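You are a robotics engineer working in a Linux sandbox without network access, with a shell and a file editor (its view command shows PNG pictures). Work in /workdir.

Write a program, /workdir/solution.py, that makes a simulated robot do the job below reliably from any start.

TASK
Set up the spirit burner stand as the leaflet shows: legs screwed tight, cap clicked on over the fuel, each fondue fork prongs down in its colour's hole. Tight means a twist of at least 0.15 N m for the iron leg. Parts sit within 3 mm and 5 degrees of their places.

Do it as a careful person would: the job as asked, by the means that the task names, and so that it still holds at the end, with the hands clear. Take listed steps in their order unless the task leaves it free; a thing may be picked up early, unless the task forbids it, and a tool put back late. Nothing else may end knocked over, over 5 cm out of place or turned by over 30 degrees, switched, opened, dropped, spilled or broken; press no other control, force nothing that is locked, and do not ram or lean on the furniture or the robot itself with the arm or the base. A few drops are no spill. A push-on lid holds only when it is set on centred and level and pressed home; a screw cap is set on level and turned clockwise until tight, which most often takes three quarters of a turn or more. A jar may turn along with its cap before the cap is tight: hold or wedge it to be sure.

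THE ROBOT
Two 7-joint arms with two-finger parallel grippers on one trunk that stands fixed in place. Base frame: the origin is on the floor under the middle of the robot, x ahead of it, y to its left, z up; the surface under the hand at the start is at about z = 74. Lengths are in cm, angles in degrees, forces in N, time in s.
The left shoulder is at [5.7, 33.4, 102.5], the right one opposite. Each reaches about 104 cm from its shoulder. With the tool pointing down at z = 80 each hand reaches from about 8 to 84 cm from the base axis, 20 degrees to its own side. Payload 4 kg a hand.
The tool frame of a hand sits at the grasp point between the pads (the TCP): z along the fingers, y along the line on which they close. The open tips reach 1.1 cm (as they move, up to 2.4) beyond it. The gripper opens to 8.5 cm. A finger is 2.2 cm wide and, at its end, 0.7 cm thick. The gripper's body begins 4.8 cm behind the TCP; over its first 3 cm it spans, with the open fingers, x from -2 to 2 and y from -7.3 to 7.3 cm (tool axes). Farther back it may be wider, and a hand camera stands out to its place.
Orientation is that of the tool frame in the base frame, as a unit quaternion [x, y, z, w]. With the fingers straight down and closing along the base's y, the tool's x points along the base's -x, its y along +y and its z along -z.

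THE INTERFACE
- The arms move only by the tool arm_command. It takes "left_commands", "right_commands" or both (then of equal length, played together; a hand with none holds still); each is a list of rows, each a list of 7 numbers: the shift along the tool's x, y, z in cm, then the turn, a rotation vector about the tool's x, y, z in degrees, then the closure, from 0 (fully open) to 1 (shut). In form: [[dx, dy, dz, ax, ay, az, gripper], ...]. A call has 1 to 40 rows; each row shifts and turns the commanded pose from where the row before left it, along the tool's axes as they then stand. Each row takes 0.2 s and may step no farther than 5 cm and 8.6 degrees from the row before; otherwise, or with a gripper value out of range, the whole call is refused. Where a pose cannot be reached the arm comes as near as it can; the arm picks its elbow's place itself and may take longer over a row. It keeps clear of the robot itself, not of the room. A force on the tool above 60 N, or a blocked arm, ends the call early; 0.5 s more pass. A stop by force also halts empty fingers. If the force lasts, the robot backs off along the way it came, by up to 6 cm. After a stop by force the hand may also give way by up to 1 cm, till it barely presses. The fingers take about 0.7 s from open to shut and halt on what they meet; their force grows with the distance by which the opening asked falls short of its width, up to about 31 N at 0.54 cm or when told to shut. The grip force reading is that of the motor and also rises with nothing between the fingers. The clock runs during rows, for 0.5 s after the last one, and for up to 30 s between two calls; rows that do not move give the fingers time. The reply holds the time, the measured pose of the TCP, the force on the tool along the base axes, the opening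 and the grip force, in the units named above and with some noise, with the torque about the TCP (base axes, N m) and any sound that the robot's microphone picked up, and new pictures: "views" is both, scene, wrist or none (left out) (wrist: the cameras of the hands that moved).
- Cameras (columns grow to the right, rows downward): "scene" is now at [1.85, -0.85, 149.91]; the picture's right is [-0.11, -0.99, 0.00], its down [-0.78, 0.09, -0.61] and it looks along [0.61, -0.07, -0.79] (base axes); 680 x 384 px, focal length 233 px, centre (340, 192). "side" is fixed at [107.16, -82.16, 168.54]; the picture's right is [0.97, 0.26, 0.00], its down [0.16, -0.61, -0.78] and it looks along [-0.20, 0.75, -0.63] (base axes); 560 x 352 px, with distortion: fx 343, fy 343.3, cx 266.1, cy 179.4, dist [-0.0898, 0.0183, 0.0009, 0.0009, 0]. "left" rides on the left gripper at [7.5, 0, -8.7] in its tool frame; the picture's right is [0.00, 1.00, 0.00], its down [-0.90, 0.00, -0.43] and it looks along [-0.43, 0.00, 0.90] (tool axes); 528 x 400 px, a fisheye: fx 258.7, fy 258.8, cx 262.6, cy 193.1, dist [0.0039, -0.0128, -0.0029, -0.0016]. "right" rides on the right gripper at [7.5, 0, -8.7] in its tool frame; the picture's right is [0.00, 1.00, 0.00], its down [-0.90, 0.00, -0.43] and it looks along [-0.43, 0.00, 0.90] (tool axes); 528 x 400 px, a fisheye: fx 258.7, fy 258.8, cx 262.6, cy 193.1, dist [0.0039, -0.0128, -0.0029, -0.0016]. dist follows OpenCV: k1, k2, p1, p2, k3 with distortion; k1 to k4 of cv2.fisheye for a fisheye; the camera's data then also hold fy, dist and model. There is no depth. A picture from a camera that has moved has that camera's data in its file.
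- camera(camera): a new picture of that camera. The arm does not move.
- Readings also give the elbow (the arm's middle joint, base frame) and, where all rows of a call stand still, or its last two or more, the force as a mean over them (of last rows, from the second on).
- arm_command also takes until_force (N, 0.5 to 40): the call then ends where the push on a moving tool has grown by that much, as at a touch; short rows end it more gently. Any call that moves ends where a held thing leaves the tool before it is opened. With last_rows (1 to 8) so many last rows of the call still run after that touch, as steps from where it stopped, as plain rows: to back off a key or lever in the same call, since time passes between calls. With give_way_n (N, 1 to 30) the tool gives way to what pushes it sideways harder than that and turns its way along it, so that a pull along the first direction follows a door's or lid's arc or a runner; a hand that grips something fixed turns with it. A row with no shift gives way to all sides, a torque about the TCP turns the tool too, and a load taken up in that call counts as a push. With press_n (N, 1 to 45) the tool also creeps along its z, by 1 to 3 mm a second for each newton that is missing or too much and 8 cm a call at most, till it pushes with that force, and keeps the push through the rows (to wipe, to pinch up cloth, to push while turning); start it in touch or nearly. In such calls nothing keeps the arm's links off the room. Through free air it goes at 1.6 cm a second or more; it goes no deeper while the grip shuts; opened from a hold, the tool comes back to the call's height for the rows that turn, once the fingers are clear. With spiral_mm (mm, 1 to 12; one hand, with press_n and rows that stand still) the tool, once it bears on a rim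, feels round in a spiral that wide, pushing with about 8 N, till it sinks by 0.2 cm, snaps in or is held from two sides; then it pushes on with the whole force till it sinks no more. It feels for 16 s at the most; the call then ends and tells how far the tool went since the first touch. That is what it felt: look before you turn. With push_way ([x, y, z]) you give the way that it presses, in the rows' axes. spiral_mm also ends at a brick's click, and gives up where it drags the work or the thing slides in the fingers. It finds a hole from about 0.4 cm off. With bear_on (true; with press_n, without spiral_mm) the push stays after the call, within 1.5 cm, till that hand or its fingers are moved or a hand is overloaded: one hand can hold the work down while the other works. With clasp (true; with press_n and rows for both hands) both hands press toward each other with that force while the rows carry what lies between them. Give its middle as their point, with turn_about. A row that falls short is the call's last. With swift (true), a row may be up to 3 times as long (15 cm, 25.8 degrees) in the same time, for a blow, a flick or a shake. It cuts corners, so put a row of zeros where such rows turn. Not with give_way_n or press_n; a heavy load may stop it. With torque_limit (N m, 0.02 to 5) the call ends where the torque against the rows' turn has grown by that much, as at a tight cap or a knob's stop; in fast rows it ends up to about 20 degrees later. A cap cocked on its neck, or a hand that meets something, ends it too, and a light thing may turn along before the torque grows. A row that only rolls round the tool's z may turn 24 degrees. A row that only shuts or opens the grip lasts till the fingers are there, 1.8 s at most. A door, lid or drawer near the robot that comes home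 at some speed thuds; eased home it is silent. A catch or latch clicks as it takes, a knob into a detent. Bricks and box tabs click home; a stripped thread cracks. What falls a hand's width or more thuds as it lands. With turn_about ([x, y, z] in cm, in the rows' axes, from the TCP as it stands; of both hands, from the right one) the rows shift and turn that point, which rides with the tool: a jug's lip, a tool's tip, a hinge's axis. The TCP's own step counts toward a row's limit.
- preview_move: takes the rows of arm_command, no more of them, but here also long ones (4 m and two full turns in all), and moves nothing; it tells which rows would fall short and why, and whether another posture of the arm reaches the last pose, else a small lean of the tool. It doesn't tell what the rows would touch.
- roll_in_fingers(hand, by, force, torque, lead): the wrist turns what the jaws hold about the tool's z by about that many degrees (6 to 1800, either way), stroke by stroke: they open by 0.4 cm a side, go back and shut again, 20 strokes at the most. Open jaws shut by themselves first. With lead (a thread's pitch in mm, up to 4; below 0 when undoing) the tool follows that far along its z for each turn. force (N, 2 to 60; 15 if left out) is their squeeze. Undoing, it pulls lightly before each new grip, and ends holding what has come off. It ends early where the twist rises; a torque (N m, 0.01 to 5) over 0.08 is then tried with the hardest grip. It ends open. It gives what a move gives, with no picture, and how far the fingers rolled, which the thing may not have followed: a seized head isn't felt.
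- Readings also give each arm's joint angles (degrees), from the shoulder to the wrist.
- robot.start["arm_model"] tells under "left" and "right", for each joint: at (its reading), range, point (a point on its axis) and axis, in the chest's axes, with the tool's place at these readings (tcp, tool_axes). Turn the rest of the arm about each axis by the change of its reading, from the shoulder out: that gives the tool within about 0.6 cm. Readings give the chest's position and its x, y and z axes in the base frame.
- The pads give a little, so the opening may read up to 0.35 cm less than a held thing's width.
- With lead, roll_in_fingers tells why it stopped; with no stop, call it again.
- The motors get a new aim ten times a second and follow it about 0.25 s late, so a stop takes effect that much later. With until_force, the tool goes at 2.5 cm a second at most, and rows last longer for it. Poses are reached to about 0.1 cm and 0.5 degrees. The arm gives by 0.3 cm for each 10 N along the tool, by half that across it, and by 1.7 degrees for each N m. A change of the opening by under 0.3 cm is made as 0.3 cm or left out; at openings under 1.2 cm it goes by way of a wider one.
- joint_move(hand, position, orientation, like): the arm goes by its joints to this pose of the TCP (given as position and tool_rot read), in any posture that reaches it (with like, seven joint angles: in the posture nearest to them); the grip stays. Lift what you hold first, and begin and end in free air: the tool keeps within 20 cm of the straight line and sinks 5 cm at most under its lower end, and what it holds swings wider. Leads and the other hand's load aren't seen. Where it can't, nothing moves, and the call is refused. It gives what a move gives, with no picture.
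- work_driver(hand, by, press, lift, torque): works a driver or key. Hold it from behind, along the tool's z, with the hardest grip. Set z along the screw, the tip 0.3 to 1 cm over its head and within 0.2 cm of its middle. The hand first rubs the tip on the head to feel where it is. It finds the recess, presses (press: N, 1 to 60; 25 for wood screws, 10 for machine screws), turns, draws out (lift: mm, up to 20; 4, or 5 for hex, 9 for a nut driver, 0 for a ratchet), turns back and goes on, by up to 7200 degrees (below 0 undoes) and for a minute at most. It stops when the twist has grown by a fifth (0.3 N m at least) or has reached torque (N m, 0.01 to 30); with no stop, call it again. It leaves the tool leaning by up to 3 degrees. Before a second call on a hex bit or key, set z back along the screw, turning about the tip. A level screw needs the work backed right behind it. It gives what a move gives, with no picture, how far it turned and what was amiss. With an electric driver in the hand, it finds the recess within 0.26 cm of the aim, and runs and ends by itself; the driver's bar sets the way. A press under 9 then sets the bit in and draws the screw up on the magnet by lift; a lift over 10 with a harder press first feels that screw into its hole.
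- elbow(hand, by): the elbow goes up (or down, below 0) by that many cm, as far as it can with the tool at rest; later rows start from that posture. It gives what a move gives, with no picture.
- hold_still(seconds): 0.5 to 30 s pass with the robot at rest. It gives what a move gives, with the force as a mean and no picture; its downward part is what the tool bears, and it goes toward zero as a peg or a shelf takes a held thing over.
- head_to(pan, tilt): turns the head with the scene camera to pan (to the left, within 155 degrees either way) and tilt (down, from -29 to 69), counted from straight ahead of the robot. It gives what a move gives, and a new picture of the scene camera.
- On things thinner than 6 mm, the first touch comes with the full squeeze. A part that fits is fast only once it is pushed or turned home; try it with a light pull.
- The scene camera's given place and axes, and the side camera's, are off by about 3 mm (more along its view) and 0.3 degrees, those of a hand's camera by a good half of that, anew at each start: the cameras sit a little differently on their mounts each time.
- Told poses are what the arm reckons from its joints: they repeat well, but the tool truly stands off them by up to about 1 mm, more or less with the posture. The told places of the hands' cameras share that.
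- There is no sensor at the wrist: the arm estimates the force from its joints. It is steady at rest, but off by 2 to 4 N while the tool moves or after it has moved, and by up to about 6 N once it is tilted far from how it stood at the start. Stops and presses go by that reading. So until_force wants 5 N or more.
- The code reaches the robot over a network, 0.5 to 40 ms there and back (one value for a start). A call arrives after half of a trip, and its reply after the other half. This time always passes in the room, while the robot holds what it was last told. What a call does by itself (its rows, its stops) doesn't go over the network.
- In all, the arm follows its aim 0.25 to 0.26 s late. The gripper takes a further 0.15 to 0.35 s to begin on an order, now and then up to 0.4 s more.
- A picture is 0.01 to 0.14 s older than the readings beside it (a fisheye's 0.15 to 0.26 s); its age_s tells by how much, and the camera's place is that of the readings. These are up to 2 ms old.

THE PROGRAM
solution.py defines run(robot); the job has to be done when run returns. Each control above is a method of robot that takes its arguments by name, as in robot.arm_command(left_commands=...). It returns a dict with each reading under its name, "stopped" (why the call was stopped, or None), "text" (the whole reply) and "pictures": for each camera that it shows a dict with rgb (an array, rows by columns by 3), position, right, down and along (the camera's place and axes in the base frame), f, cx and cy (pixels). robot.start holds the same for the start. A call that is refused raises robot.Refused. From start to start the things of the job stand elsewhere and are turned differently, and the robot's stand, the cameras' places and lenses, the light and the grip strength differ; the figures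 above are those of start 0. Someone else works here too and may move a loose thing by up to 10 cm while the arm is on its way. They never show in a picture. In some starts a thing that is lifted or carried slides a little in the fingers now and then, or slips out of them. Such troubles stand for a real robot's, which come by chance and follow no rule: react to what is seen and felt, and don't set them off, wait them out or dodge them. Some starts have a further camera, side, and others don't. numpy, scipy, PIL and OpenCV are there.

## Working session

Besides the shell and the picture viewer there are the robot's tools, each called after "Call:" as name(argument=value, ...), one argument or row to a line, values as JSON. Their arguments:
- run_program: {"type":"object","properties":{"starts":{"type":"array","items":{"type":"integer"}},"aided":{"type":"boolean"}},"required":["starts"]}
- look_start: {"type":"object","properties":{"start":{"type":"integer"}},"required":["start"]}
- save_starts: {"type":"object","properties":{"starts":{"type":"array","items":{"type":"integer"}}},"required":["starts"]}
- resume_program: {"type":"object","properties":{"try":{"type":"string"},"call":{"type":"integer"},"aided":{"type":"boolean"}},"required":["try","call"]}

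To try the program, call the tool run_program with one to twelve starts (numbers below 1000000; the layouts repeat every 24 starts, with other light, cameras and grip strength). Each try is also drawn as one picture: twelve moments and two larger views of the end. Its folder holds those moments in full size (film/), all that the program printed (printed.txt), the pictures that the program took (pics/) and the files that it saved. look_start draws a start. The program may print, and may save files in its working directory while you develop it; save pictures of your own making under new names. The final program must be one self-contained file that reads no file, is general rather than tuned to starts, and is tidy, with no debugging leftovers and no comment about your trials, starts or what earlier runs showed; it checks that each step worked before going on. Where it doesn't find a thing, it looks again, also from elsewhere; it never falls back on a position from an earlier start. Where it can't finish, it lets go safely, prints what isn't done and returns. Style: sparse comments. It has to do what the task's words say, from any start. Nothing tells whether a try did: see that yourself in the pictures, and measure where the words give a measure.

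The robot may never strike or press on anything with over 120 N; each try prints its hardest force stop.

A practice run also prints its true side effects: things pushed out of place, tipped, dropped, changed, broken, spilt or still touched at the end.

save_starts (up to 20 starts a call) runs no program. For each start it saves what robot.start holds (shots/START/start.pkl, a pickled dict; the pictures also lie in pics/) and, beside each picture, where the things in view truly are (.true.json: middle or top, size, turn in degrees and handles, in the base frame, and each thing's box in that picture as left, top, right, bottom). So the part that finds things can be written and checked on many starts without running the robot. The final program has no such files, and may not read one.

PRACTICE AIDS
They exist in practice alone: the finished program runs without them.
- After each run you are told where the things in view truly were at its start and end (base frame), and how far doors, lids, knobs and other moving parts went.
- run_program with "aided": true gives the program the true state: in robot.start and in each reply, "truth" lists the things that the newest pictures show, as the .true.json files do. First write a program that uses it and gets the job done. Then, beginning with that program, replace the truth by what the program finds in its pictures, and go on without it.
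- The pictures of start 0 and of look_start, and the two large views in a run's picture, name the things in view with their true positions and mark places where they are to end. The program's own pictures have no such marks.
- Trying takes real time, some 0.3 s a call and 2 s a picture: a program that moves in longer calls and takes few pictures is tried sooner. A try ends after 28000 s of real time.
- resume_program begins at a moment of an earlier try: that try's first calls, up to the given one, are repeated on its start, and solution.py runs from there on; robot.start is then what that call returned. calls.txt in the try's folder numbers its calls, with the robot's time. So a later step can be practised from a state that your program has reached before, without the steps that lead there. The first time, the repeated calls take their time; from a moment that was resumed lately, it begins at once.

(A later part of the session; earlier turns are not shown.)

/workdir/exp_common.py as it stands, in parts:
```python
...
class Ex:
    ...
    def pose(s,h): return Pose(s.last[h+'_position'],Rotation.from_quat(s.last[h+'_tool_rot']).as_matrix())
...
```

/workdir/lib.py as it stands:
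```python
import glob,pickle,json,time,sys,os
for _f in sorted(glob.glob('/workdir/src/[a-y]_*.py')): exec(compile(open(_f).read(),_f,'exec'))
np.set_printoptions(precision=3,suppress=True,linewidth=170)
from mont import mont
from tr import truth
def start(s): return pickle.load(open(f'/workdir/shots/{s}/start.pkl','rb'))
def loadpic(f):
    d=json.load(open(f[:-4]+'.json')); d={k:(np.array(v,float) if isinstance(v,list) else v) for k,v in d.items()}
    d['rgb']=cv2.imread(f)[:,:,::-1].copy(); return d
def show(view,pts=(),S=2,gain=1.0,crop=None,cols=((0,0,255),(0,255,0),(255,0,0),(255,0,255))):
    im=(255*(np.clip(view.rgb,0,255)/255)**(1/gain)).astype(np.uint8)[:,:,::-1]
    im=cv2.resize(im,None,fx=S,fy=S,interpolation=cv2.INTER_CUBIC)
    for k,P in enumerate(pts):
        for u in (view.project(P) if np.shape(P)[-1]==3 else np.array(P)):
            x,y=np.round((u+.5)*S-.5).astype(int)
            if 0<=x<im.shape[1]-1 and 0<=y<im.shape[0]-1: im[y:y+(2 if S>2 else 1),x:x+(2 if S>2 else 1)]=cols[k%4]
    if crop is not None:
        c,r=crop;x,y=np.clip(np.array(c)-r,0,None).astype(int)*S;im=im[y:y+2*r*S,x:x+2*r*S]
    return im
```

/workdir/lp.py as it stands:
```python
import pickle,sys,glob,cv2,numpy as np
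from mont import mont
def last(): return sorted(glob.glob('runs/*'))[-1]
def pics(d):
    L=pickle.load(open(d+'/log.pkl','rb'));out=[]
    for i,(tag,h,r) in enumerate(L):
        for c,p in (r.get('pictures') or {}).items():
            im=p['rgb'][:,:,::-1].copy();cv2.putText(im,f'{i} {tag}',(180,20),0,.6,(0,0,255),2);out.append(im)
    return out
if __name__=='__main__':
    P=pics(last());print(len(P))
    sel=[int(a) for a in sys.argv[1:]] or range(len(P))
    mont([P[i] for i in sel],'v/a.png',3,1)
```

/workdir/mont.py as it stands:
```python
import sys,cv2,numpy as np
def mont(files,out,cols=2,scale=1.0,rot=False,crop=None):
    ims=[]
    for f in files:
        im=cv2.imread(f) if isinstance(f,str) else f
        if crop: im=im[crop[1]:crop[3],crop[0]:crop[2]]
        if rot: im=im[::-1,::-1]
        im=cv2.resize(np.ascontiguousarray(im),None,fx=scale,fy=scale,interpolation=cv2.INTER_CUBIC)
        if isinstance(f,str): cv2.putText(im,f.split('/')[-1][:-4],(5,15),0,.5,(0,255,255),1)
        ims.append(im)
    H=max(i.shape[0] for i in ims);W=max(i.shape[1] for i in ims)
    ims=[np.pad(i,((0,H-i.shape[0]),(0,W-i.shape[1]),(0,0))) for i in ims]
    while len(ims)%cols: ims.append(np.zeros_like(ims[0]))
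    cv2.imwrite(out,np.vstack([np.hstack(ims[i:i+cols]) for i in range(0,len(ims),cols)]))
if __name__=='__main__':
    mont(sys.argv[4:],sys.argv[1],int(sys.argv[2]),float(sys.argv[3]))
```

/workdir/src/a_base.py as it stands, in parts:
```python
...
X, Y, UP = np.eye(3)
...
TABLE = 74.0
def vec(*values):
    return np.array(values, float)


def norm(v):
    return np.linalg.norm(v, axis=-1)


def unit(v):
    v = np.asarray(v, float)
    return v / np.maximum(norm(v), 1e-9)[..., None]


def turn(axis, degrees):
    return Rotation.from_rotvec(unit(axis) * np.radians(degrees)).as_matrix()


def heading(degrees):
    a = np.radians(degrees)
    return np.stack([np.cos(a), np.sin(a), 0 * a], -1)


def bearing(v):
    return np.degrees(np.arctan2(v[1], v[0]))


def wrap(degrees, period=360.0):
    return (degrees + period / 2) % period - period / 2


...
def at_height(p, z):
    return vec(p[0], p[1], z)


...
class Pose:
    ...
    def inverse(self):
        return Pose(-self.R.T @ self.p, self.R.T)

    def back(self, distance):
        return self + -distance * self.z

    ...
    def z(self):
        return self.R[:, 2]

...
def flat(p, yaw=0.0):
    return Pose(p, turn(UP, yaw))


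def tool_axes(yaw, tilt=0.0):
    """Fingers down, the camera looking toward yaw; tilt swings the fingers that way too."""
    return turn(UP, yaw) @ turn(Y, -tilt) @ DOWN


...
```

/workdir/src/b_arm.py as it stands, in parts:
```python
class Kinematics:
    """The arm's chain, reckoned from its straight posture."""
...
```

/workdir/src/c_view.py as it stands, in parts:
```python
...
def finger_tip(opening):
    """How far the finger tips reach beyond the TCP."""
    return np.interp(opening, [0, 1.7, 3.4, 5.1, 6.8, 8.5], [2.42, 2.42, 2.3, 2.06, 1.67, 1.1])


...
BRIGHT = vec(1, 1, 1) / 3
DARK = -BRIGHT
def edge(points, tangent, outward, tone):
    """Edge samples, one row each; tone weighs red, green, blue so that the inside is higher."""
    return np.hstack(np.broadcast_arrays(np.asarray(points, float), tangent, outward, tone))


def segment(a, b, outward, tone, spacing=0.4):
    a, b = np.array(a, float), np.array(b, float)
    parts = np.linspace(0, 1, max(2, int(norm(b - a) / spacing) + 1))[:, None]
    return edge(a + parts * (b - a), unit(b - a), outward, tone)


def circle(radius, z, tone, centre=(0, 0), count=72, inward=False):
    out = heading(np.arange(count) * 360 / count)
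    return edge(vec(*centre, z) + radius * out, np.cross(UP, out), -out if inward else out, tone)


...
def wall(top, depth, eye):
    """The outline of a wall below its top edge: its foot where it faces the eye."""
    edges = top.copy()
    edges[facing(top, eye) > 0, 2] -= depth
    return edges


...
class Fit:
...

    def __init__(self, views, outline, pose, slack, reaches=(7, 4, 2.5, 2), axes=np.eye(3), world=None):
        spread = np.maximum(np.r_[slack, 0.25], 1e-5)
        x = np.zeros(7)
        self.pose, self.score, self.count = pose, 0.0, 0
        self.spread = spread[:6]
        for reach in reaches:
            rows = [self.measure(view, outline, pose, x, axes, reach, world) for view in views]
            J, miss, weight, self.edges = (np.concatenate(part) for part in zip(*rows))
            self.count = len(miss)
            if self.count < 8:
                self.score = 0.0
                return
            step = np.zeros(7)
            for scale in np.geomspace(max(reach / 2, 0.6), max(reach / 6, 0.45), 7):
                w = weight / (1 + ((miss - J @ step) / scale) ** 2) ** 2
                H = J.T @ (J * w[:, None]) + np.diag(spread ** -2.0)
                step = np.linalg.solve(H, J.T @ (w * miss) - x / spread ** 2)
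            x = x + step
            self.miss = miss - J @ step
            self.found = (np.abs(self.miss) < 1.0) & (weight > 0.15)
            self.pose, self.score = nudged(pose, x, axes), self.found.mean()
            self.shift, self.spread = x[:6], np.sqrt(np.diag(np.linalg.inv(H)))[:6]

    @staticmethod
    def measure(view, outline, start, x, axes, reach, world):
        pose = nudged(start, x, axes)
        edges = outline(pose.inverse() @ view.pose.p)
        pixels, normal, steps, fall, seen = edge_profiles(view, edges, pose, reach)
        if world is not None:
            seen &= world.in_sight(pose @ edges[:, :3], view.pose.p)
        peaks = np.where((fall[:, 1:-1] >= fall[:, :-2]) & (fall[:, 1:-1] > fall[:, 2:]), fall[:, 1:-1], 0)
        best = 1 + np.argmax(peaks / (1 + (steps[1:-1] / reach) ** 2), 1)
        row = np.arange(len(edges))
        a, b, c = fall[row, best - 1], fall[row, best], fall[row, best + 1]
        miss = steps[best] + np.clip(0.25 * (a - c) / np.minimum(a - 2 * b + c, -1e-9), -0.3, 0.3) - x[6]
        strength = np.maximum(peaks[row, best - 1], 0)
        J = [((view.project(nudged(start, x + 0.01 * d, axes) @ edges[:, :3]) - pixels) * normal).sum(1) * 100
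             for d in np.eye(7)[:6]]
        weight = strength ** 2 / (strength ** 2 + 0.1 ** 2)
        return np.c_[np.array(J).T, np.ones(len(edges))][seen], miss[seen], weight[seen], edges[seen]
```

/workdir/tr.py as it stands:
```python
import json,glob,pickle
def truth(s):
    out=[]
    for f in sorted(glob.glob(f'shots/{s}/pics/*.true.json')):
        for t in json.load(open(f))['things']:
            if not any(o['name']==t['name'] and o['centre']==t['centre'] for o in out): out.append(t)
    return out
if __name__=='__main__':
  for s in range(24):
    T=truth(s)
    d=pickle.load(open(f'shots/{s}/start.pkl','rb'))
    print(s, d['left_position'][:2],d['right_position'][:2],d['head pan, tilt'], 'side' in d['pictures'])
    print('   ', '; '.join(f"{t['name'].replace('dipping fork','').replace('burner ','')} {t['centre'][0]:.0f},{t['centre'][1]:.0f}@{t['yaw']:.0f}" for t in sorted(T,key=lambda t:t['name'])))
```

View /workdir/v/a.png

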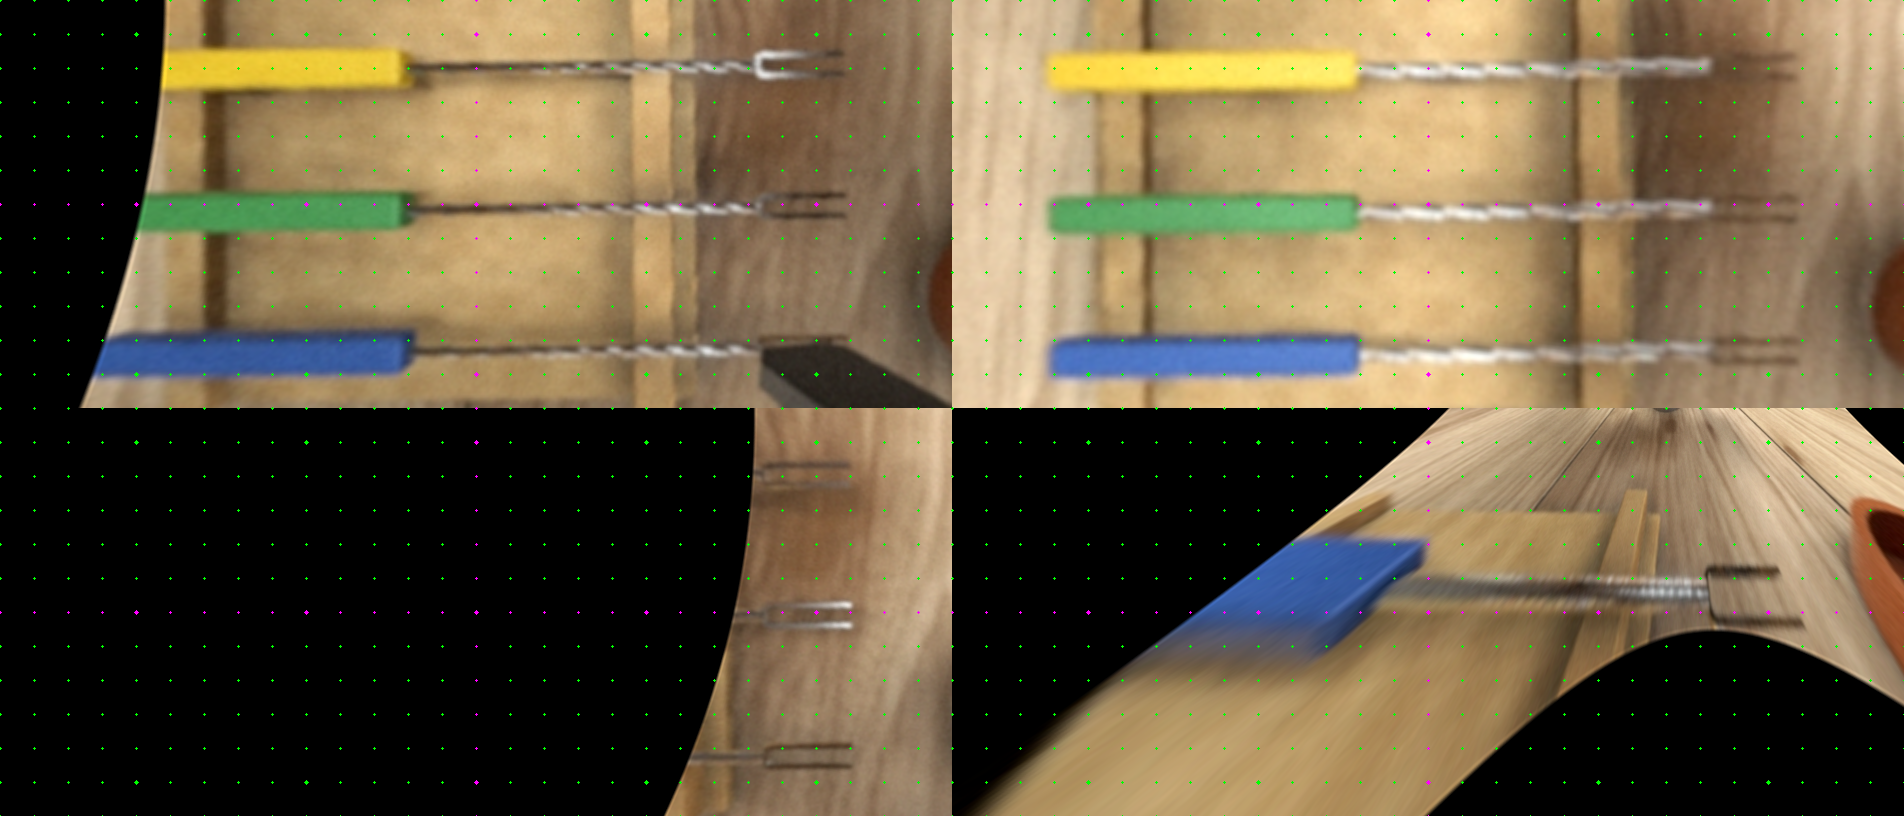

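```bash
cd /workdir; df -h /workdir | tail -1; python -c "
from lib import *
st=start(0)
print(st.keys())
m=st['arm_model']['left'];print(m['range'])
K=Kinematics(m,Pose(st['chest position'],np.array(st['chest axes']).T));print(K.points,K.axes,K.tcp)
print({k:v for k,v in st['pictures']['scene'].items() if k!='rgb'})
"; cat exp1.py | head -60
python -c "
from lp import *
P=pics('runs/009_start15')+pics('runs/012_start15')+pics('runs/014_start15');print(len(P))
mont(P[::2][:20],'v/a.png',5,.75)"
```

```text
/dev/vda        252G  1.9G   80G   3% /
dict_keys(['stopped', 'text', 'clock', 'left_position', 'left_tool_rot', 'left_force', 'left_moment', 'left_opening', 'left_finger_force', 'left_joint angles', 'left_elbow', 'right_position', 'right_tool_rot', 'right_force', 'right_moment', 'right_opening', 'right_finger_force', 'right_joint angles', 'right_elbow', 'chest position', 'chest axes', 'head pan, tilt', 'pictures', 'arm_model'])
[[-175.0, 175.0], [-126.0, 126.0], [-175.0, 175.0], [2.0, 145.0], [-175.0, 175.0], [-117.0, 117.0], [-175.0, 175.0]]
[[  6.     33.     89.65 ]
 [  6.001  33.541 102.49 ]
 [  5.997  34.171 123.525]
 [  5.988  33.536 144.565]
 [  5.983  32.896 165.417]
 [  5.984  32.875 176.003]
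 [  5.983  32.858 192.753]] [[ 0.  0. -1.]
 [-0.  1.  0.]
 [-0. -0.  1.]
 [ 0.  1.  0.]
 [-0.  0.  1.]
 [-0.  1. -0.]
 [-0.  0.  1.]] [  5.983  32.854 206.953]
{'position': array([  1.85,  -0.85, 149.91]), 'right': array([-0.113, -0.994,  0.   ]), 'down': array([-0.784,  0.089, -0.614]), 'along': array([ 0.61 , -0.069, -0.789]), 'f': 233.0, 'cx': 340.0, 'cy': 192.0, 'age_s': 0.032}
def run(robot):
    e=Ex(robot)
    try: main(e,robot)
    finally: e.save()
def campose(tgt,d,yaw,el):
    R=tool_axes(yaw,90-el-25.5);al=R@[-.43,0,.903]
    return Pose(np.array(tgt)-d*al-R@[7.5,0,-8.7],R)
def main(e,robot):
    st=robot.start
    b=find(st,'fondue board')[0];B=flat(at_height(b['centre'],74),b['yaw'])
    e.jm('right',Pose([50,-35,100],tool_axes(-60)))
    h='left'
    t=find(st,'pot ring')[0];c=at_height(t['centre'],74)
    P=Pose(c+5.7*heading(t['yaw']+30)+2.45*UP,tool_axes(t['yaw']+30-90))
    e.grip(h,6);e.jm(h,P+12*UP);e.line(h,P+4*UP);e.line(h,P,step=1,until_force=8,still=3,tag='down');e.grip(h,0,views='wrist')
    e.line(h,P+1*UP,still=4,tag='lift');e.line(h,P+22*UP,still=4,views='wrist',tag='lift')
    Q=P+(vec(62,14,96)-c);e.line(h,Q)
    e.jm('right',campose([62,14,96.5],24,75,3));e.pic('right')
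    e.jm('right',campose([62,14,96.5],22,75,-15));e.pic('right')
    e.jm('right',campose([62,14,96.5],22,75,20));e.pic('right')
    e.pic(h)
    e.line(h,P+18*UP);e.line(h,P+1*UP);e.line(h,P+-.5*UP,step=.3,until_force=6,tag='touch');e.grip(h,6);e.line(h,P+20*UP)
    t=find(st,'small caquelon')[0];c=at_height(t['centre'],74)-3.45*heading(t['yaw'])
    P=Pose(c+6.15*heading(180)+6.3*UP,tool_axes(90))
    e.grip(h,4);e.jm(h,P+12*UP,also=[P]);e.pic(h);e.line(h,P+4*UP);e.line(h,P,step=1,until_force=8,still=3,tag='down');e.grip(h,0,views='wrist')
    e.line(h,P+1*UP,still=4,tag='lift');e.line(h,P+12*UP,still=4,views='wrist',tag='lift')
    Q=P+(vec(66,16,92)-c);e.line(h,Q,still=3,views='wrist')
    e.jm('right',campose([66,16,95],24,70,3));e.pic('right')
    e.jm('right',campose([66,16,95],22,70,-15));e.pic('right')
    print([t for t in e.log[-1][2]['truth'] if t['name']=='small caquelon'])
    e.line(h,P+12*UP);e.line(h,P+1*UP);e.line(h,P+-.5*UP,step=.3,until_force=6,tag='touch');e.grip(h,4);e.line(h,P+14*UP)
    e.jm(h,Pose([45,45,100],tool_axes(60)))
    h='right'
    t=find(st,'blue dipping fork')[0];a=heading(t['yaw']+90);c=np.array(t['centre'])
    R=tool_axes(t['yaw']+90,50)@turn(UP,180);P=Pose(c-6.5*a,R).back(1.0)
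    e.grip(h,3);e.jm(h,P.back(8)+12*UP);e.line(h,P.back(6),still=2,views='wrist');e.line(h,P);e.line(h,P);e.grip(h,0,views='wrist')
    held=e.pose(h).inverse()@Pose(c+11*a,align(-UP,a))
    e.line(h,P+25*UP,views='wrist',still=2)
    tip=B@[11,6,7];G=Pose(tip)@held.inverse();G=G.about(tip,turn(UP,20-bearing(G.z)))
    e.jm(h,G+8*UP);e.line(h,G+1.5*UP);e.line(h,G+1.5*UP,views='wrist',still=1)
    e.jm('left',campose(tip+3*UP,17,-70,25)+12*UP);e.line('left',campose(tip+3*UP,17,-70,25),still=2,views='wrist')
    print([t for t in e.last['truth'] if t['name']=='blue dipping fork'],tip)
    e.line(h,G+-7*UP,step=.3,until_force=5,views='wrist',tag='insert');e.pic('left')
    e.grip(h,3);e.line(h,e.pose(h).back(6),views='wrist',still=2);e.pic('left')
41
```

View /workdir/v/a.png

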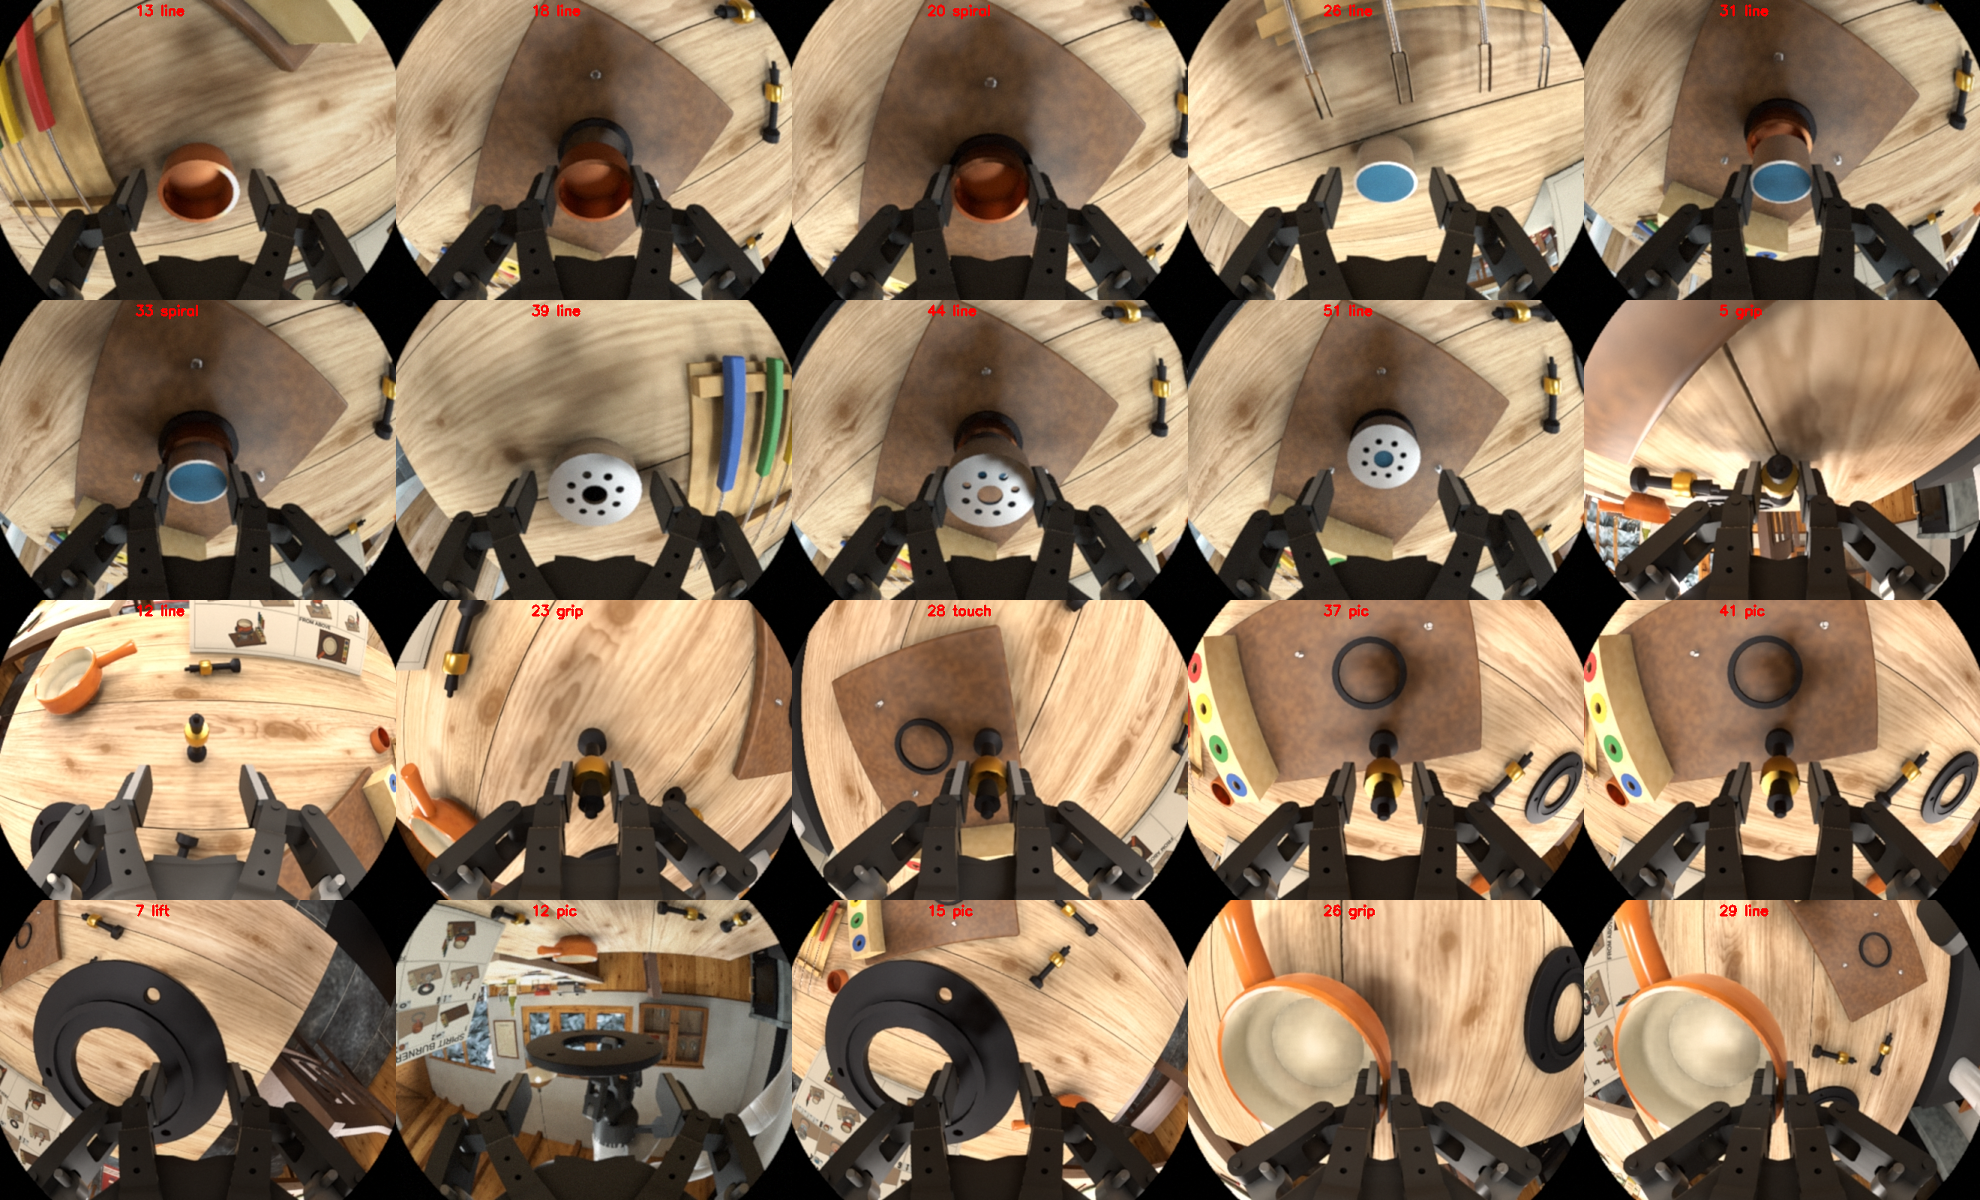

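```bash
cd /workdir; cat > src/d_solid.py <<'E'


class Solid:
    """A box, or an upright drum, in the frame of its thing."""

    def __init__(self, low, high, drum=False, bevel=0.0, R=np.eye(3)):
        low, high = np.array(low, float), np.array(high, float)
        self.frame = Pose(R @ (low + high) / 2, R)
        self.half, self.drum, self.bevel = (high - low) / 2, drum, bevel

    def distance(self, pose, points):
        q = np.abs((pose @ self.frame).inverse() @ points)
        if self.drum:
            q = np.stack([np.hypot(q[..., 0], q[..., 1]), q[..., 2]], -1) - self.half[1:]
        else:
            q = q - self.half
        return norm(np.maximum(q, 0)) + np.minimum(q.max(-1), 0)

    def crossing(self, pose, points, eye):
        """Whether the line from the eye meets it before, and behind, each point."""
        local = (pose @ self.frame).inverse()
        a = local @ points
        d = unit(local @ eye - a) + 1e-9
        ends = np.sort([(-self.half - a) / d, (self.half - a) / d], 0)
        if self.drum:
            A, B = (d[:, :2] ** 2).sum(1), (a * d)[:, :2].sum(1)
            root = np.sqrt(np.maximum(B * B - A * ((a[:, :2] ** 2).sum(1) - self.half[0] ** 2), 0))
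            ends[:, :, :2] = np.array([(-B - root) / A, (-B + root) / A])[..., None]
        enter, leave = ends[0].max(1), ends[1].min(1)
        met = leave > enter + 0.02
        return met & (leave > 0.15), met & (enter < -0.15)

    def skin(self):
        """Points on its edges, 2 cm apart at the most."""
        steps = [np.linspace(-h, h, int(h) + 2) for h in self.half]
        if self.drum:
            ring = self.half[0] * heading(np.linspace(0, 360, int(3 * self.half[0]) + 4, endpoint=False))
            return self.frame @ np.concatenate([ring + z * UP for z in steps[2]])
        grid = np.array(list(itertools.product(*steps)))
        return self.frame @ grid[np.isclose(np.abs(grid), self.half).sum(1) >= 2]

    def outline(self, eye, tone, spacing=0.3):
        eye, core = self.frame.inverse() @ eye, self.half - self.bevel
        corners, lines = [], []
        if self.drum:
            out = heading(np.linspace(0, 360, int(2 * np.pi * core[0] / spacing) + 8, endpoint=False))
            corners = [(out * core[0] + end * core[2], np.cross(UP, out), out, end) for end in (UP, -UP)]
            if norm(eye[:2]) > self.half[0]:
                spread = np.degrees(np.arccos(self.half[0] / norm(eye[:2])))
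                for side in heading(bearing(eye) + vec(spread, -spread)):
                    middle, rise = side * self.half[0], UP * max(core[2] - 0.15, 0)
                    lines.append(segment(middle - rise, middle + rise + 1e-3 * UP, side, tone, spacing))
        else:
            for axis, s, t in itertools.product(range(3), (1, -1), (1, -1)):
                along, a, b = np.roll(np.eye(3), -axis, 0) * [[1], [s], [t]]
                steps = np.linspace(-1, 1, int(2 * core[axis] / spacing) + 3)[1:-1, None]
                corners.append(((a + b + steps * along) * core, along, a, b))
        for points, along, a, b in corners:
            to_a, to_b = (((eye - points) * n).sum(1, keepdims=True) for n in (a, b))
            out = unit(np.abs(to_b) * a + np.abs(to_a) * b)
            lines.append(edge(points + self.bevel * out, along, out, tone)[(to_a * to_b < 0)[:, 0]])
        edges = np.concatenate(lines)
        edges[:, :3] += self.frame.p
        return edges


def drum(radius, bottom, top, centre=(0, 0), bevel=0.0):
    x, y = centre
    return Solid([x - radius, y - radius, bottom], [x + radius, y + radius, top], True, bevel)


HERE = Pose([0, 0, 0])


def unhidden(edges, eye, solids):
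    for solid in solids:
        edges = edges[~solid.crossing(HERE, edges[:, :3], eye)[0]]
    return edges
E
cat > src/e_parts.py <<'E'


BLUISH, REDDISH = vec(-1, 0, 1), vec(1, -1.25, 0)
TINTS = {"red": vec(0.6, -1, 0), "yellow": vec(0.3, 0.4, -1), "green": vec(-1, 1, 0), "blue": vec(-1, 0, 1)}


def lying(p, yaw):
    return Pose(p, turn(UP, yaw) @ turn(Y, 90))


def pinch(point, yaw, tilt, width, floor):
    """The tool pose whose fingers close over the point and reach down to the floor height."""
    tips = at_height(point, floor + 1.1 * abs(np.sin(np.radians(tilt))))
    return Pose(tips, tool_axes(yaw, tilt)).back(finger_tip(width))


class Thing:
    """Something on the table. Its frame has the origin in the middle of its foot."""
    solids = ()

    def __init__(self, name):
        self.name, self.pose, self.home = name, None, None
        self.skin = np.concatenate([solid.skin() for solid in self.solids])
        self.middle = (self.skin.min(0) + self.skin.max(0)) / 2
        self.radius = norm(self.skin - self.middle).max()

    @property
    def centre(self):
        return self.pose @ self.middle


class Board(Thing):
    """Its origin lies under the burner's seat, its x points to the fork block."""
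    plate = Solid([-10.15, -9.5, 0], [17.35, 9.5, 2], bevel=0.25)
    block = Solid([12.6, -8.1, 2], [16.6, 8.1, 7])
    seat = drum(3.18, 2, 2.6)
    studs = 6.5 * heading(vec(90, 210, 330)) + 2 * UP
    solids = (plate, block, seat, *(drum(0.3, 2, 2.8, stud[:2]) for stud in studs))
    holes = {"red": vec(14.6, -6, 7), "yellow": vec(14.6, -2, 7), "green": vec(14.6, 2, 7), "blue": vec(14.6, 6, 7)}
    width = 6.3

    def outline(self, eye):
        low = [self.plate.outline(eye, DARK, 1.0), self.seat.outline(eye, DARK),
               wall(circle(2.6, 2.6, DARK, count=48, inward=True), 0.6, eye)]
        discs = [circle(1.35, 7, TINTS[colour], hole[:2], 24) for colour, hole in self.holes.items()]
        return np.concatenate([unhidden(np.concatenate(low), eye, [self.block]), *discs])

    def grasps(self, pose, fine):
        return [(pinch(pose.p, yaw, tilt, self.width, pose.p[2] + 2.1), abs(tilt) / 30)
                for yaw in range(0, 360, 15) for tilt in (0, 12, -12, 24, -24, 36, -36)]


class Leaflet(Thing):
    """Its origin is the middle of the sheet's lower edge, its x points to the reader."""
    sheet = Solid([-0.6, -21, 0], [0.2, 21, 29.9], R=turn(Y, -27))
    solids = (sheet, Solid([-19.5, -21, 0], [-7, 21, 12]), Solid([-7, -21, 0], [0, 21, 0.6]))


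class Rest(Thing):
    """The forks' rest; its x points to their prongs."""
    solids = (Solid([-8.5, -8.5, 0], [8.5, 8.5, 0.6]), Solid([-7.6, -8.5, 0], [-6.2, 8.5, 1.55]),
              Solid([6.4, -8.5, 0], [7.8, 8.5, 1.9]))


class Part(Thing):
    """A thing to be fitted. Symmetry is the turn about its z that leaves it the same."""
    symmetry = 15
    jaws = 2.4

    def laid(self, spot):
        """The poses in which it may be put down at a spot on the table."""
        return [flat(spot, yaw) for yaw in range(0, 360, 30)]

    def places(self, goal):
        return [goal @ flat([0, 0, 0], yaw) for yaw in range(0, 360, self.symmetry)]


class Round(Part):
    grip_floor = 0.3

    def grasps(self, pose, fine):
        tilts = (0, 12, -12) if fine else (0, 12, -12, 24, -24, 36, -36, 45, -45)
        floor = pose.p[2] + (self.grip_floor if fine else 0.3)
        return [(pinch(pose.p, yaw, tilt, self.width, floor), abs(tilt) / (8 if fine else 30))
                for yaw in range(0, 360, 15) for tilt in tilts]


class Cup(Round):
    solids = (drum(2.5, 0, 2.4),)
    width, grip_floor = 5.0, 0.9

    def outline(self, eye):
        return np.r_[self.solids[0].outline(eye, REDDISH), circle(2.17, 2.4, DARK, count=48)]


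class Tin(Round):
    solids = (drum(2.05, 0, 2.8),)
    width, grip_floor = 4.1, 1.7

    def outline(self, eye):
        return np.r_[circle(1.85, 2.8, BLUISH, count=48), circle(2.05, 2.8, BRIGHT, count=48)]


class Cap(Round):
    solids = (drum(2.85, 0, 2.2),)
    width = 5.7

    def outline(self, eye):
        return np.r_[circle(2.85, 2.2, BLUISH + 0.3 * BRIGHT, count=60), circle(0.75, 2.2, DARK, count=24)]


class Ring(Part):
    solids = (drum(7.8, 0, 1.0), drum(5.4, 1.0, 1.5))
    width, symmetry = 4.2, 120
    holes = 6.5 * heading(vec(90, 210, 330)) + UP

    def outline(self, eye):
        return np.r_[self.solids[0].outline(eye, DARK, 0.5), wall(circle(3.7, 1, DARK, count=48, inward=True), 1, eye)]

    def grasps(self, pose, fine):
        """Across the flat, with one of the holes under the camera."""
        found = []
        for hole, side, off, tilt in itertools.product((90, 210, 330), (1, -1), (60, 45, 75, 30), (0, 12, -12, 24, -24)):
            way = pose.yaw + hole + side * off
            tool = pinch(pose.p + 5.75 * heading(way), way + 90 * side, tilt, self.width, pose.p[2] + 0.15)
            found.append((tool, abs(tilt) / (8 if fine else 30) + abs(off - 60) / 40))
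        return found


class Pot(Part):
    """Its x points along the handle."""
    solids = (drum(6.45, 0, 6.8), Solid([6, -1.2, 4], [13.5, 1.2, 6.8]))
    width, symmetry, jaws = 0.5, 360, 3.2

    def outline(self, eye):
        handle = Solid([-1.15, -1.15, 7.2], [1.15, 1.15, 13.4], True, 0.3)
        grip = lying([0, 0, 5.4], 0)
        edges = handle.outline(grip.inverse() @ eye, vec(1, -0.5, -1))
        edges = np.c_[grip @ edges[:, :3], edges[:, 3:6] @ grip.R.T, edges[:, 6:9] @ grip.R.T, edges[:, 9:]]
        edges = unhidden(edges[edges[:, 0] > 7.6], eye, self.solids[:1])
        return np.r_[circle(5.95, 6.8, vec(-0.6, 0.5, 0.5), count=90), edges]

    def grasps(self, pose, fine):
        """On the rim, best with the handle in the camera's sight."""
        found = []
        for way, side, tilt in itertools.product(range(60, 301, 15), (1, -1), (0, 12, -12, 24, -24)):
            tool = pinch(pose @ (6.15 * heading(way)), pose.yaw + way + 90 * side, tilt, self.width, pose.p[2] + 3.8)
            found.append((tool, abs(tilt) / (10 if fine else 30) + (0 if 50 < side * wrap(way) < 125 else 1.5)))
        return found


class Leg(Part):
    solids = (drum(1.3, 0, 1.1, bevel=0.1), drum(0.58, 1.1, 5.3), drum(1.3, 5.3, 7.2, bevel=0.25),
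              drum(0.68, 7.2, 8.7), drum(0.3, 8.7, 9.4, bevel=0.15))
    width = 2.55

    def outline(self, eye):
        collar, found = self.solids[2], []
        for solid in self.solids:
            others = [other for other in self.solids if other is not solid]
            edges = unhidden(solid.outline(eye, vec(0.2, 0, -1) if solid is collar else DARK, 0.2), eye, others)
            on_iron = np.any([other.crossing(HERE, edges[:, :3], eye)[1] for other in others if other is not collar], 0)
            if solid is collar:
                edges[on_iron, 9:] = BRIGHT
            found.append(edges if solid is collar else edges[~on_iron])
        return np.concatenate(found)

    def laid(self, spot):
        return [lying(spot + 1.3 * UP - 5 * heading(yaw), yaw) for yaw in range(0, 360, 30)]

    def grasps(self, pose, fine):
        collar = pose @ (6.25 * UP)
        if pose.z[2] > 0.7:
            return [(Pose(collar, tool_axes(yaw, tilt)).back(1.25), abs(tilt) / 30)
                    for yaw in range(0, 360, 15) for tilt in ((0,) if fine else (0, 15, -15, 30, -30, 45, -45))]
        yaw, found = bearing(pose.z), []
        for tilt, side in itertools.product((45, 35, 25) if fine else range(-45, 46, 15), (0, 1)):
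            tool = pinch(collar, yaw + 180 * side, tilt * (2 * side - 1), self.width, collar[2] - 1.1)
            found.append((tool + 0.55 * np.sin(np.radians(tilt)) * -heading(yaw), abs(tilt - 40 * fine) / 30))
        return found


class Fork(Part):
    """Its origin is between the points of the prongs, its z runs to the handle."""
    handle = Solid([-0.55, -0.55, 13], [0.55, 0.55, 22], bevel=0.1)
    solids = (handle, Solid([-0.2, -0.4, 0], [0.2, 0.4, 13]))
    width, jaws = 1.1, 1.9

    def __init__(self, colour):
        super().__init__(colour + " fork")
        self.colour = colour

    def outline(self, eye):
        return self.handle.outline(eye, TINTS[self.colour], 0.2)

    def laid(self, spot):
        return [lying(spot + 0.55 * UP - 13 * heading(yaw), yaw) for yaw in range(0, 360, 30)]

    def grasps(self, pose, fine):
        point, yaw, found = pose @ (17.3 * UP), bearing(pose.z), []
        floor = max(point[2] - 1.05, TABLE + 0.12)
        for tilt, side in itertools.product(range(-15 if fine else -45, 46, 15), (0, 1)):
            tool = pinch(point, yaw + 180 * side, tilt * (2 * side - 1), self.width, floor)
            found.append((tool + 0.9 * np.sin(np.radians(tilt)) * -heading(yaw), abs(tilt - 25 * fine) / 40))
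        return found


class World:
    def __init__(self):
        self.board, self.leaflet, self.rest = Board("board"), Leaflet("leaflet"), Rest("fork rest")
        self.cup, self.tin, self.cap = Cup("burner cup"), Tin("fuel tin"), Cap("burner cap")
        self.legs = [Leg(f"leg {number}") for number in (1, 2, 3)]
        self.ring, self.pot = Ring("pot ring"), Pot("caquelon")
        self.forks = [Fork(colour) for colour in Board.holes]
        self.parts = [self.cup, self.tin, self.cap, *self.legs, self.ring, self.pot, *self.forks]
        self.things = [self.board, self.leaflet, self.rest, *self.parts]

    def known(self, skip=()):
        return [thing for thing in self.things if thing.pose is not None and thing not in skip]

    def move_board(self, pose):
        self.board.pose = pose
        for part in self.parts:
            if part.home is not None:
                part.pose = pose @ part.home

    def room(self, points, radii, skip=(), most=4.0):
        """The gap between each set of spheres and the things, up to most."""
        shape = points.shape[:-1]
        points, radii = points.reshape(-1, 3), np.broadcast_to(radii, shape).ravel()
        gap = np.full(len(points), most)
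        low = np.flatnonzero(points[:, 2] - radii < TABLE + 28 + most)
        points, radii = points[low], radii[low]
        for thing in self.known(skip):
            near = np.flatnonzero(((points - thing.centre) ** 2).sum(1) < (thing.radius + radii + most) ** 2)
            for solid in thing.solids if len(near) else ():
                gap[low[near]] = np.minimum(gap[low[near]], solid.distance(thing.pose, points[near]) - radii[near])
        return gap.reshape(shape).min(-1)

    def in_sight(self, points, eye, skip=()):
        seen = np.ones(len(points), bool)
        for thing in self.known(skip):
            for solid in thing.solids:
                seen &= ~solid.crossing(thing.pose, points, eye)[0]
        return seen
E
python - <<'E'
s=open('/workdir/src/c_view.py').read()
s=s.replace("axes=np.eye(3), world=None","axes=np.eye(3), in_sight=None").replace("reach, world) for view","reach, in_sight) for view").replace("axes, reach, world):","axes, reach, in_sight):").replace("""        if world is not None:
            seen &= world.in_sight(""","""        if in_sight is not None:
            seen &= in_sight(""")
open('/workdir/src/c_view.py','w').write(s)
E
cat >> lib.py <<'E'
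def true_pose(t):
    c=np.array(t['centre'],float);n=t['name'];yaw=t['yaw']
    if n=='fondue board': return flat(at_height(c,t['foot_top_z'][0]),yaw)@Pose([-3.6,0,0])
    if 'dipping' in n:
        if t['tilt']>45: return lying(c+11*heading(yaw+90),yaw-90)
        return flat(c-11*UP,yaw)
    if n=='iron leg':
        if t['tilt']>45: return lying(c-4.7*heading(yaw),yaw)
        return flat(c-4.7*UP,yaw)
    if n=='fork rest': return flat(at_height(c,74),yaw+90)
    if 'leaflet' in n: return flat(at_height(c,74),yaw-90)@Pose([9.65,0,0])
    p=flat(c-t['size'][2]/2*UP,yaw)
    return p@Pose([-3.45,0,0]) if 'caquelon' in n else p
def fill(w,T):
    legs=iter(w.legs)
    for t in T:
        n=t['name']
        o={'fondue board':w.board,'burner cup':w.cup,'fuel tin':w.tin,'burner cap':w.cap,'pot ring':w.ring,'small caquelon':w.pot,'fork rest':w.rest}.get(n)
        if 'leaflet' in n:o=w.leaflet
        if n=='iron leg':o=next(legs)
        if 'dipping' in n:o=[f for f in w.forks if n.startswith(f.colour)][0]
        if o is not None:o.pose=true_pose(t)
    return w
E
python -c "
from lib import *
for s in range(24):
    T=truth(s)+[t for k in (24,48) if s+k<64 for t in truth(s+k) ]
    print(s,len(truth(s)),[(t['centre'],t['yaw'],t['size']) for t in T if 'leaflet' in t['name']][:1],[(t['centre'],t['yaw']) for t in T if 'board' in t['name']])
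print(set(t['name'] for s in range(24) for t in truth(s)))
"
```

```text
0 14 [] [([65.8, 8.8, 77.5], -96.0), ([65.8, 8.8, 77.5], -96.0), ([65.8, 8.7, 77.5], -96.0)]
1 15 [([31.1, -9.5, 87.3], 90.0, [42.0, 19.3, 26.5])] [([58.1, -3.5, 77.5], -175.0), ([58.1, -3.5, 77.5], -175.0), ([58.1, -3.5, 77.5], -175.0)]
2 15 [([32.6, -2.9, 87.3], 90.0, [42.0, 19.3, 26.5])] [([63.4, -2.4, 77.5], 91.0), ([63.4, -2.4, 77.5], 91.0), ([63.4, -2.4, 77.5], 91.0)]
3 14 [] [([56.3, 2.9, 77.5], 8.0), ([56.3, 2.9, 77.5], 8.0), ([56.3, 2.9, 77.5], 8.0)]
4 14 [] [([59.6, 3.6, 77.5], 99.0), ([59.6, 3.6, 77.5], 99.0), ([59.6, 3.6, 77.5], 99.0)]
5 15 [([36.1, -4.5, 87.3], 90.0, [42.0, 19.3, 26.5])] [([70.9, -5.9, 77.5], -89.0), ([70.9, -5.9, 77.5], -89.0), ([70.9, -5.9, 77.5], -89.0)]
6 15 [([36.1, -4.5, 87.3], 90.0, [42.0, 19.3, 26.5])] [([69.5, -4.2, 77.5], 90.0), ([69.5, -4.2, 77.5], 90.0), ([69.5, -4.2, 77.5], 90.0)]
7 15 [([35.0, -13.4, 87.3], 86.0, [42.0, 19.3, 26.5])] [([81.9, -9.1, 77.5], -12.0), ([81.9, -9.1, 77.5], -13.0), ([81.9, -9.1, 77.5], -12.0)]
8 14 [] [([49.3, 4.7, 77.5], -2.0), ([49.3, 4.6, 77.5], -2.0), ([49.3, 4.7, 77.5], -2.0)]
9 15 [([31.6, -5.8, 87.3], 91.0, [42.0, 19.3, 26.5])] [([59.8, -1.0, 77.5], 19.0), ([59.8, -1.0, 77.5], 19.0), ([59.8, -1.0, 77.5], 19.0)]
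10 14 [] [([50.3, 3.5, 77.5], -115.0), ([50.3, 3.4, 77.5], -115.0), ([50.3, 3.4, 77.5], -115.0)]
11 14 [] [([52.0, 9.5, 77.5], 162.0), ([52.0, 9.5, 77.5], 162.0), ([52.0, 9.5, 77.5], 162.0)]
12 14 [([31.1, -4.5, 87.3], 90.0, [42.0, 19.3, 26.5])] [([61.3, 0.4, 77.5], 173.0), ([61.3, 0.4, 77.5], 173.0), ([61.3, 0.4, 77.5], 173.0)]
13 14 [([31.1, -4.5, 87.3], 90.0, [42.0, 19.3, 26.5])] [([62.5, -0.9, 77.5], 87.0), ([62.5, -0.9, 77.5], 87.0), ([62.5, -0.9, 77.5], 87.0)]
14 14 [] [([52.4, 1.9, 77.5], -82.0), ([52.4, 1.9, 77.5], -82.0), ([52.4, 1.9, 77.5], -82.0)]
15 14 [] [([45.9, 2.6, 77.5], -60.0), ([45.9, 2.6, 77.5], -60.0), ([45.9, 2.6, 77.5], -60.0)]
16 14 [] [([53.1, 0.7, 77.5], 97.0), ([53.1, 0.7, 77.5], 97.0)]
17 15 [([35.7, -3.9, 87.3], 87.0, [42.0, 19.3, 26.5])] [([64.5, -9.2, 77.5], 90.0), ([64.5, -9.2, 77.5], 90.0)]
18 14 [] [([53.8, -2.4, 77.5], 128.0), ([53.8, -2.4, 77.5], 128.0)]
19 15 [([33.2, -3.5, 87.3], 91.0, [42.0, 19.3, 26.5])] [([61.6, -3.3, 77.5], 39.0), ([61.6, -3.4, 77.5], 39.0)]
20 14 [] [([53.6, -7.4, 77.5], -41.0), ([53.6, -7.4, 77.5], -41.0)]
21 14 [] [([54.8, -5.7, 77.5], 172.0), ([54.8, -5.7, 77.5], 172.0)]
22 14 [] [([59.9, 4.0, 77.5], 89.0), ([59.9, 4.0, 77.5], 89.0)]
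23 14 [] [([61.6, 0.1, 77.5], -93.0), ([61.6, 0.2, 77.5], -93.0)]
{'fork rest', 'fuel tin', 'small caquelon', 'fondue board', 'red dipping fork', 'yellow dipping fork', 'burner cap', 'blue dipping fork', 'burner cup', 'iron leg', 'pot ring', 'leaflet', 'green dipping fork'}
```

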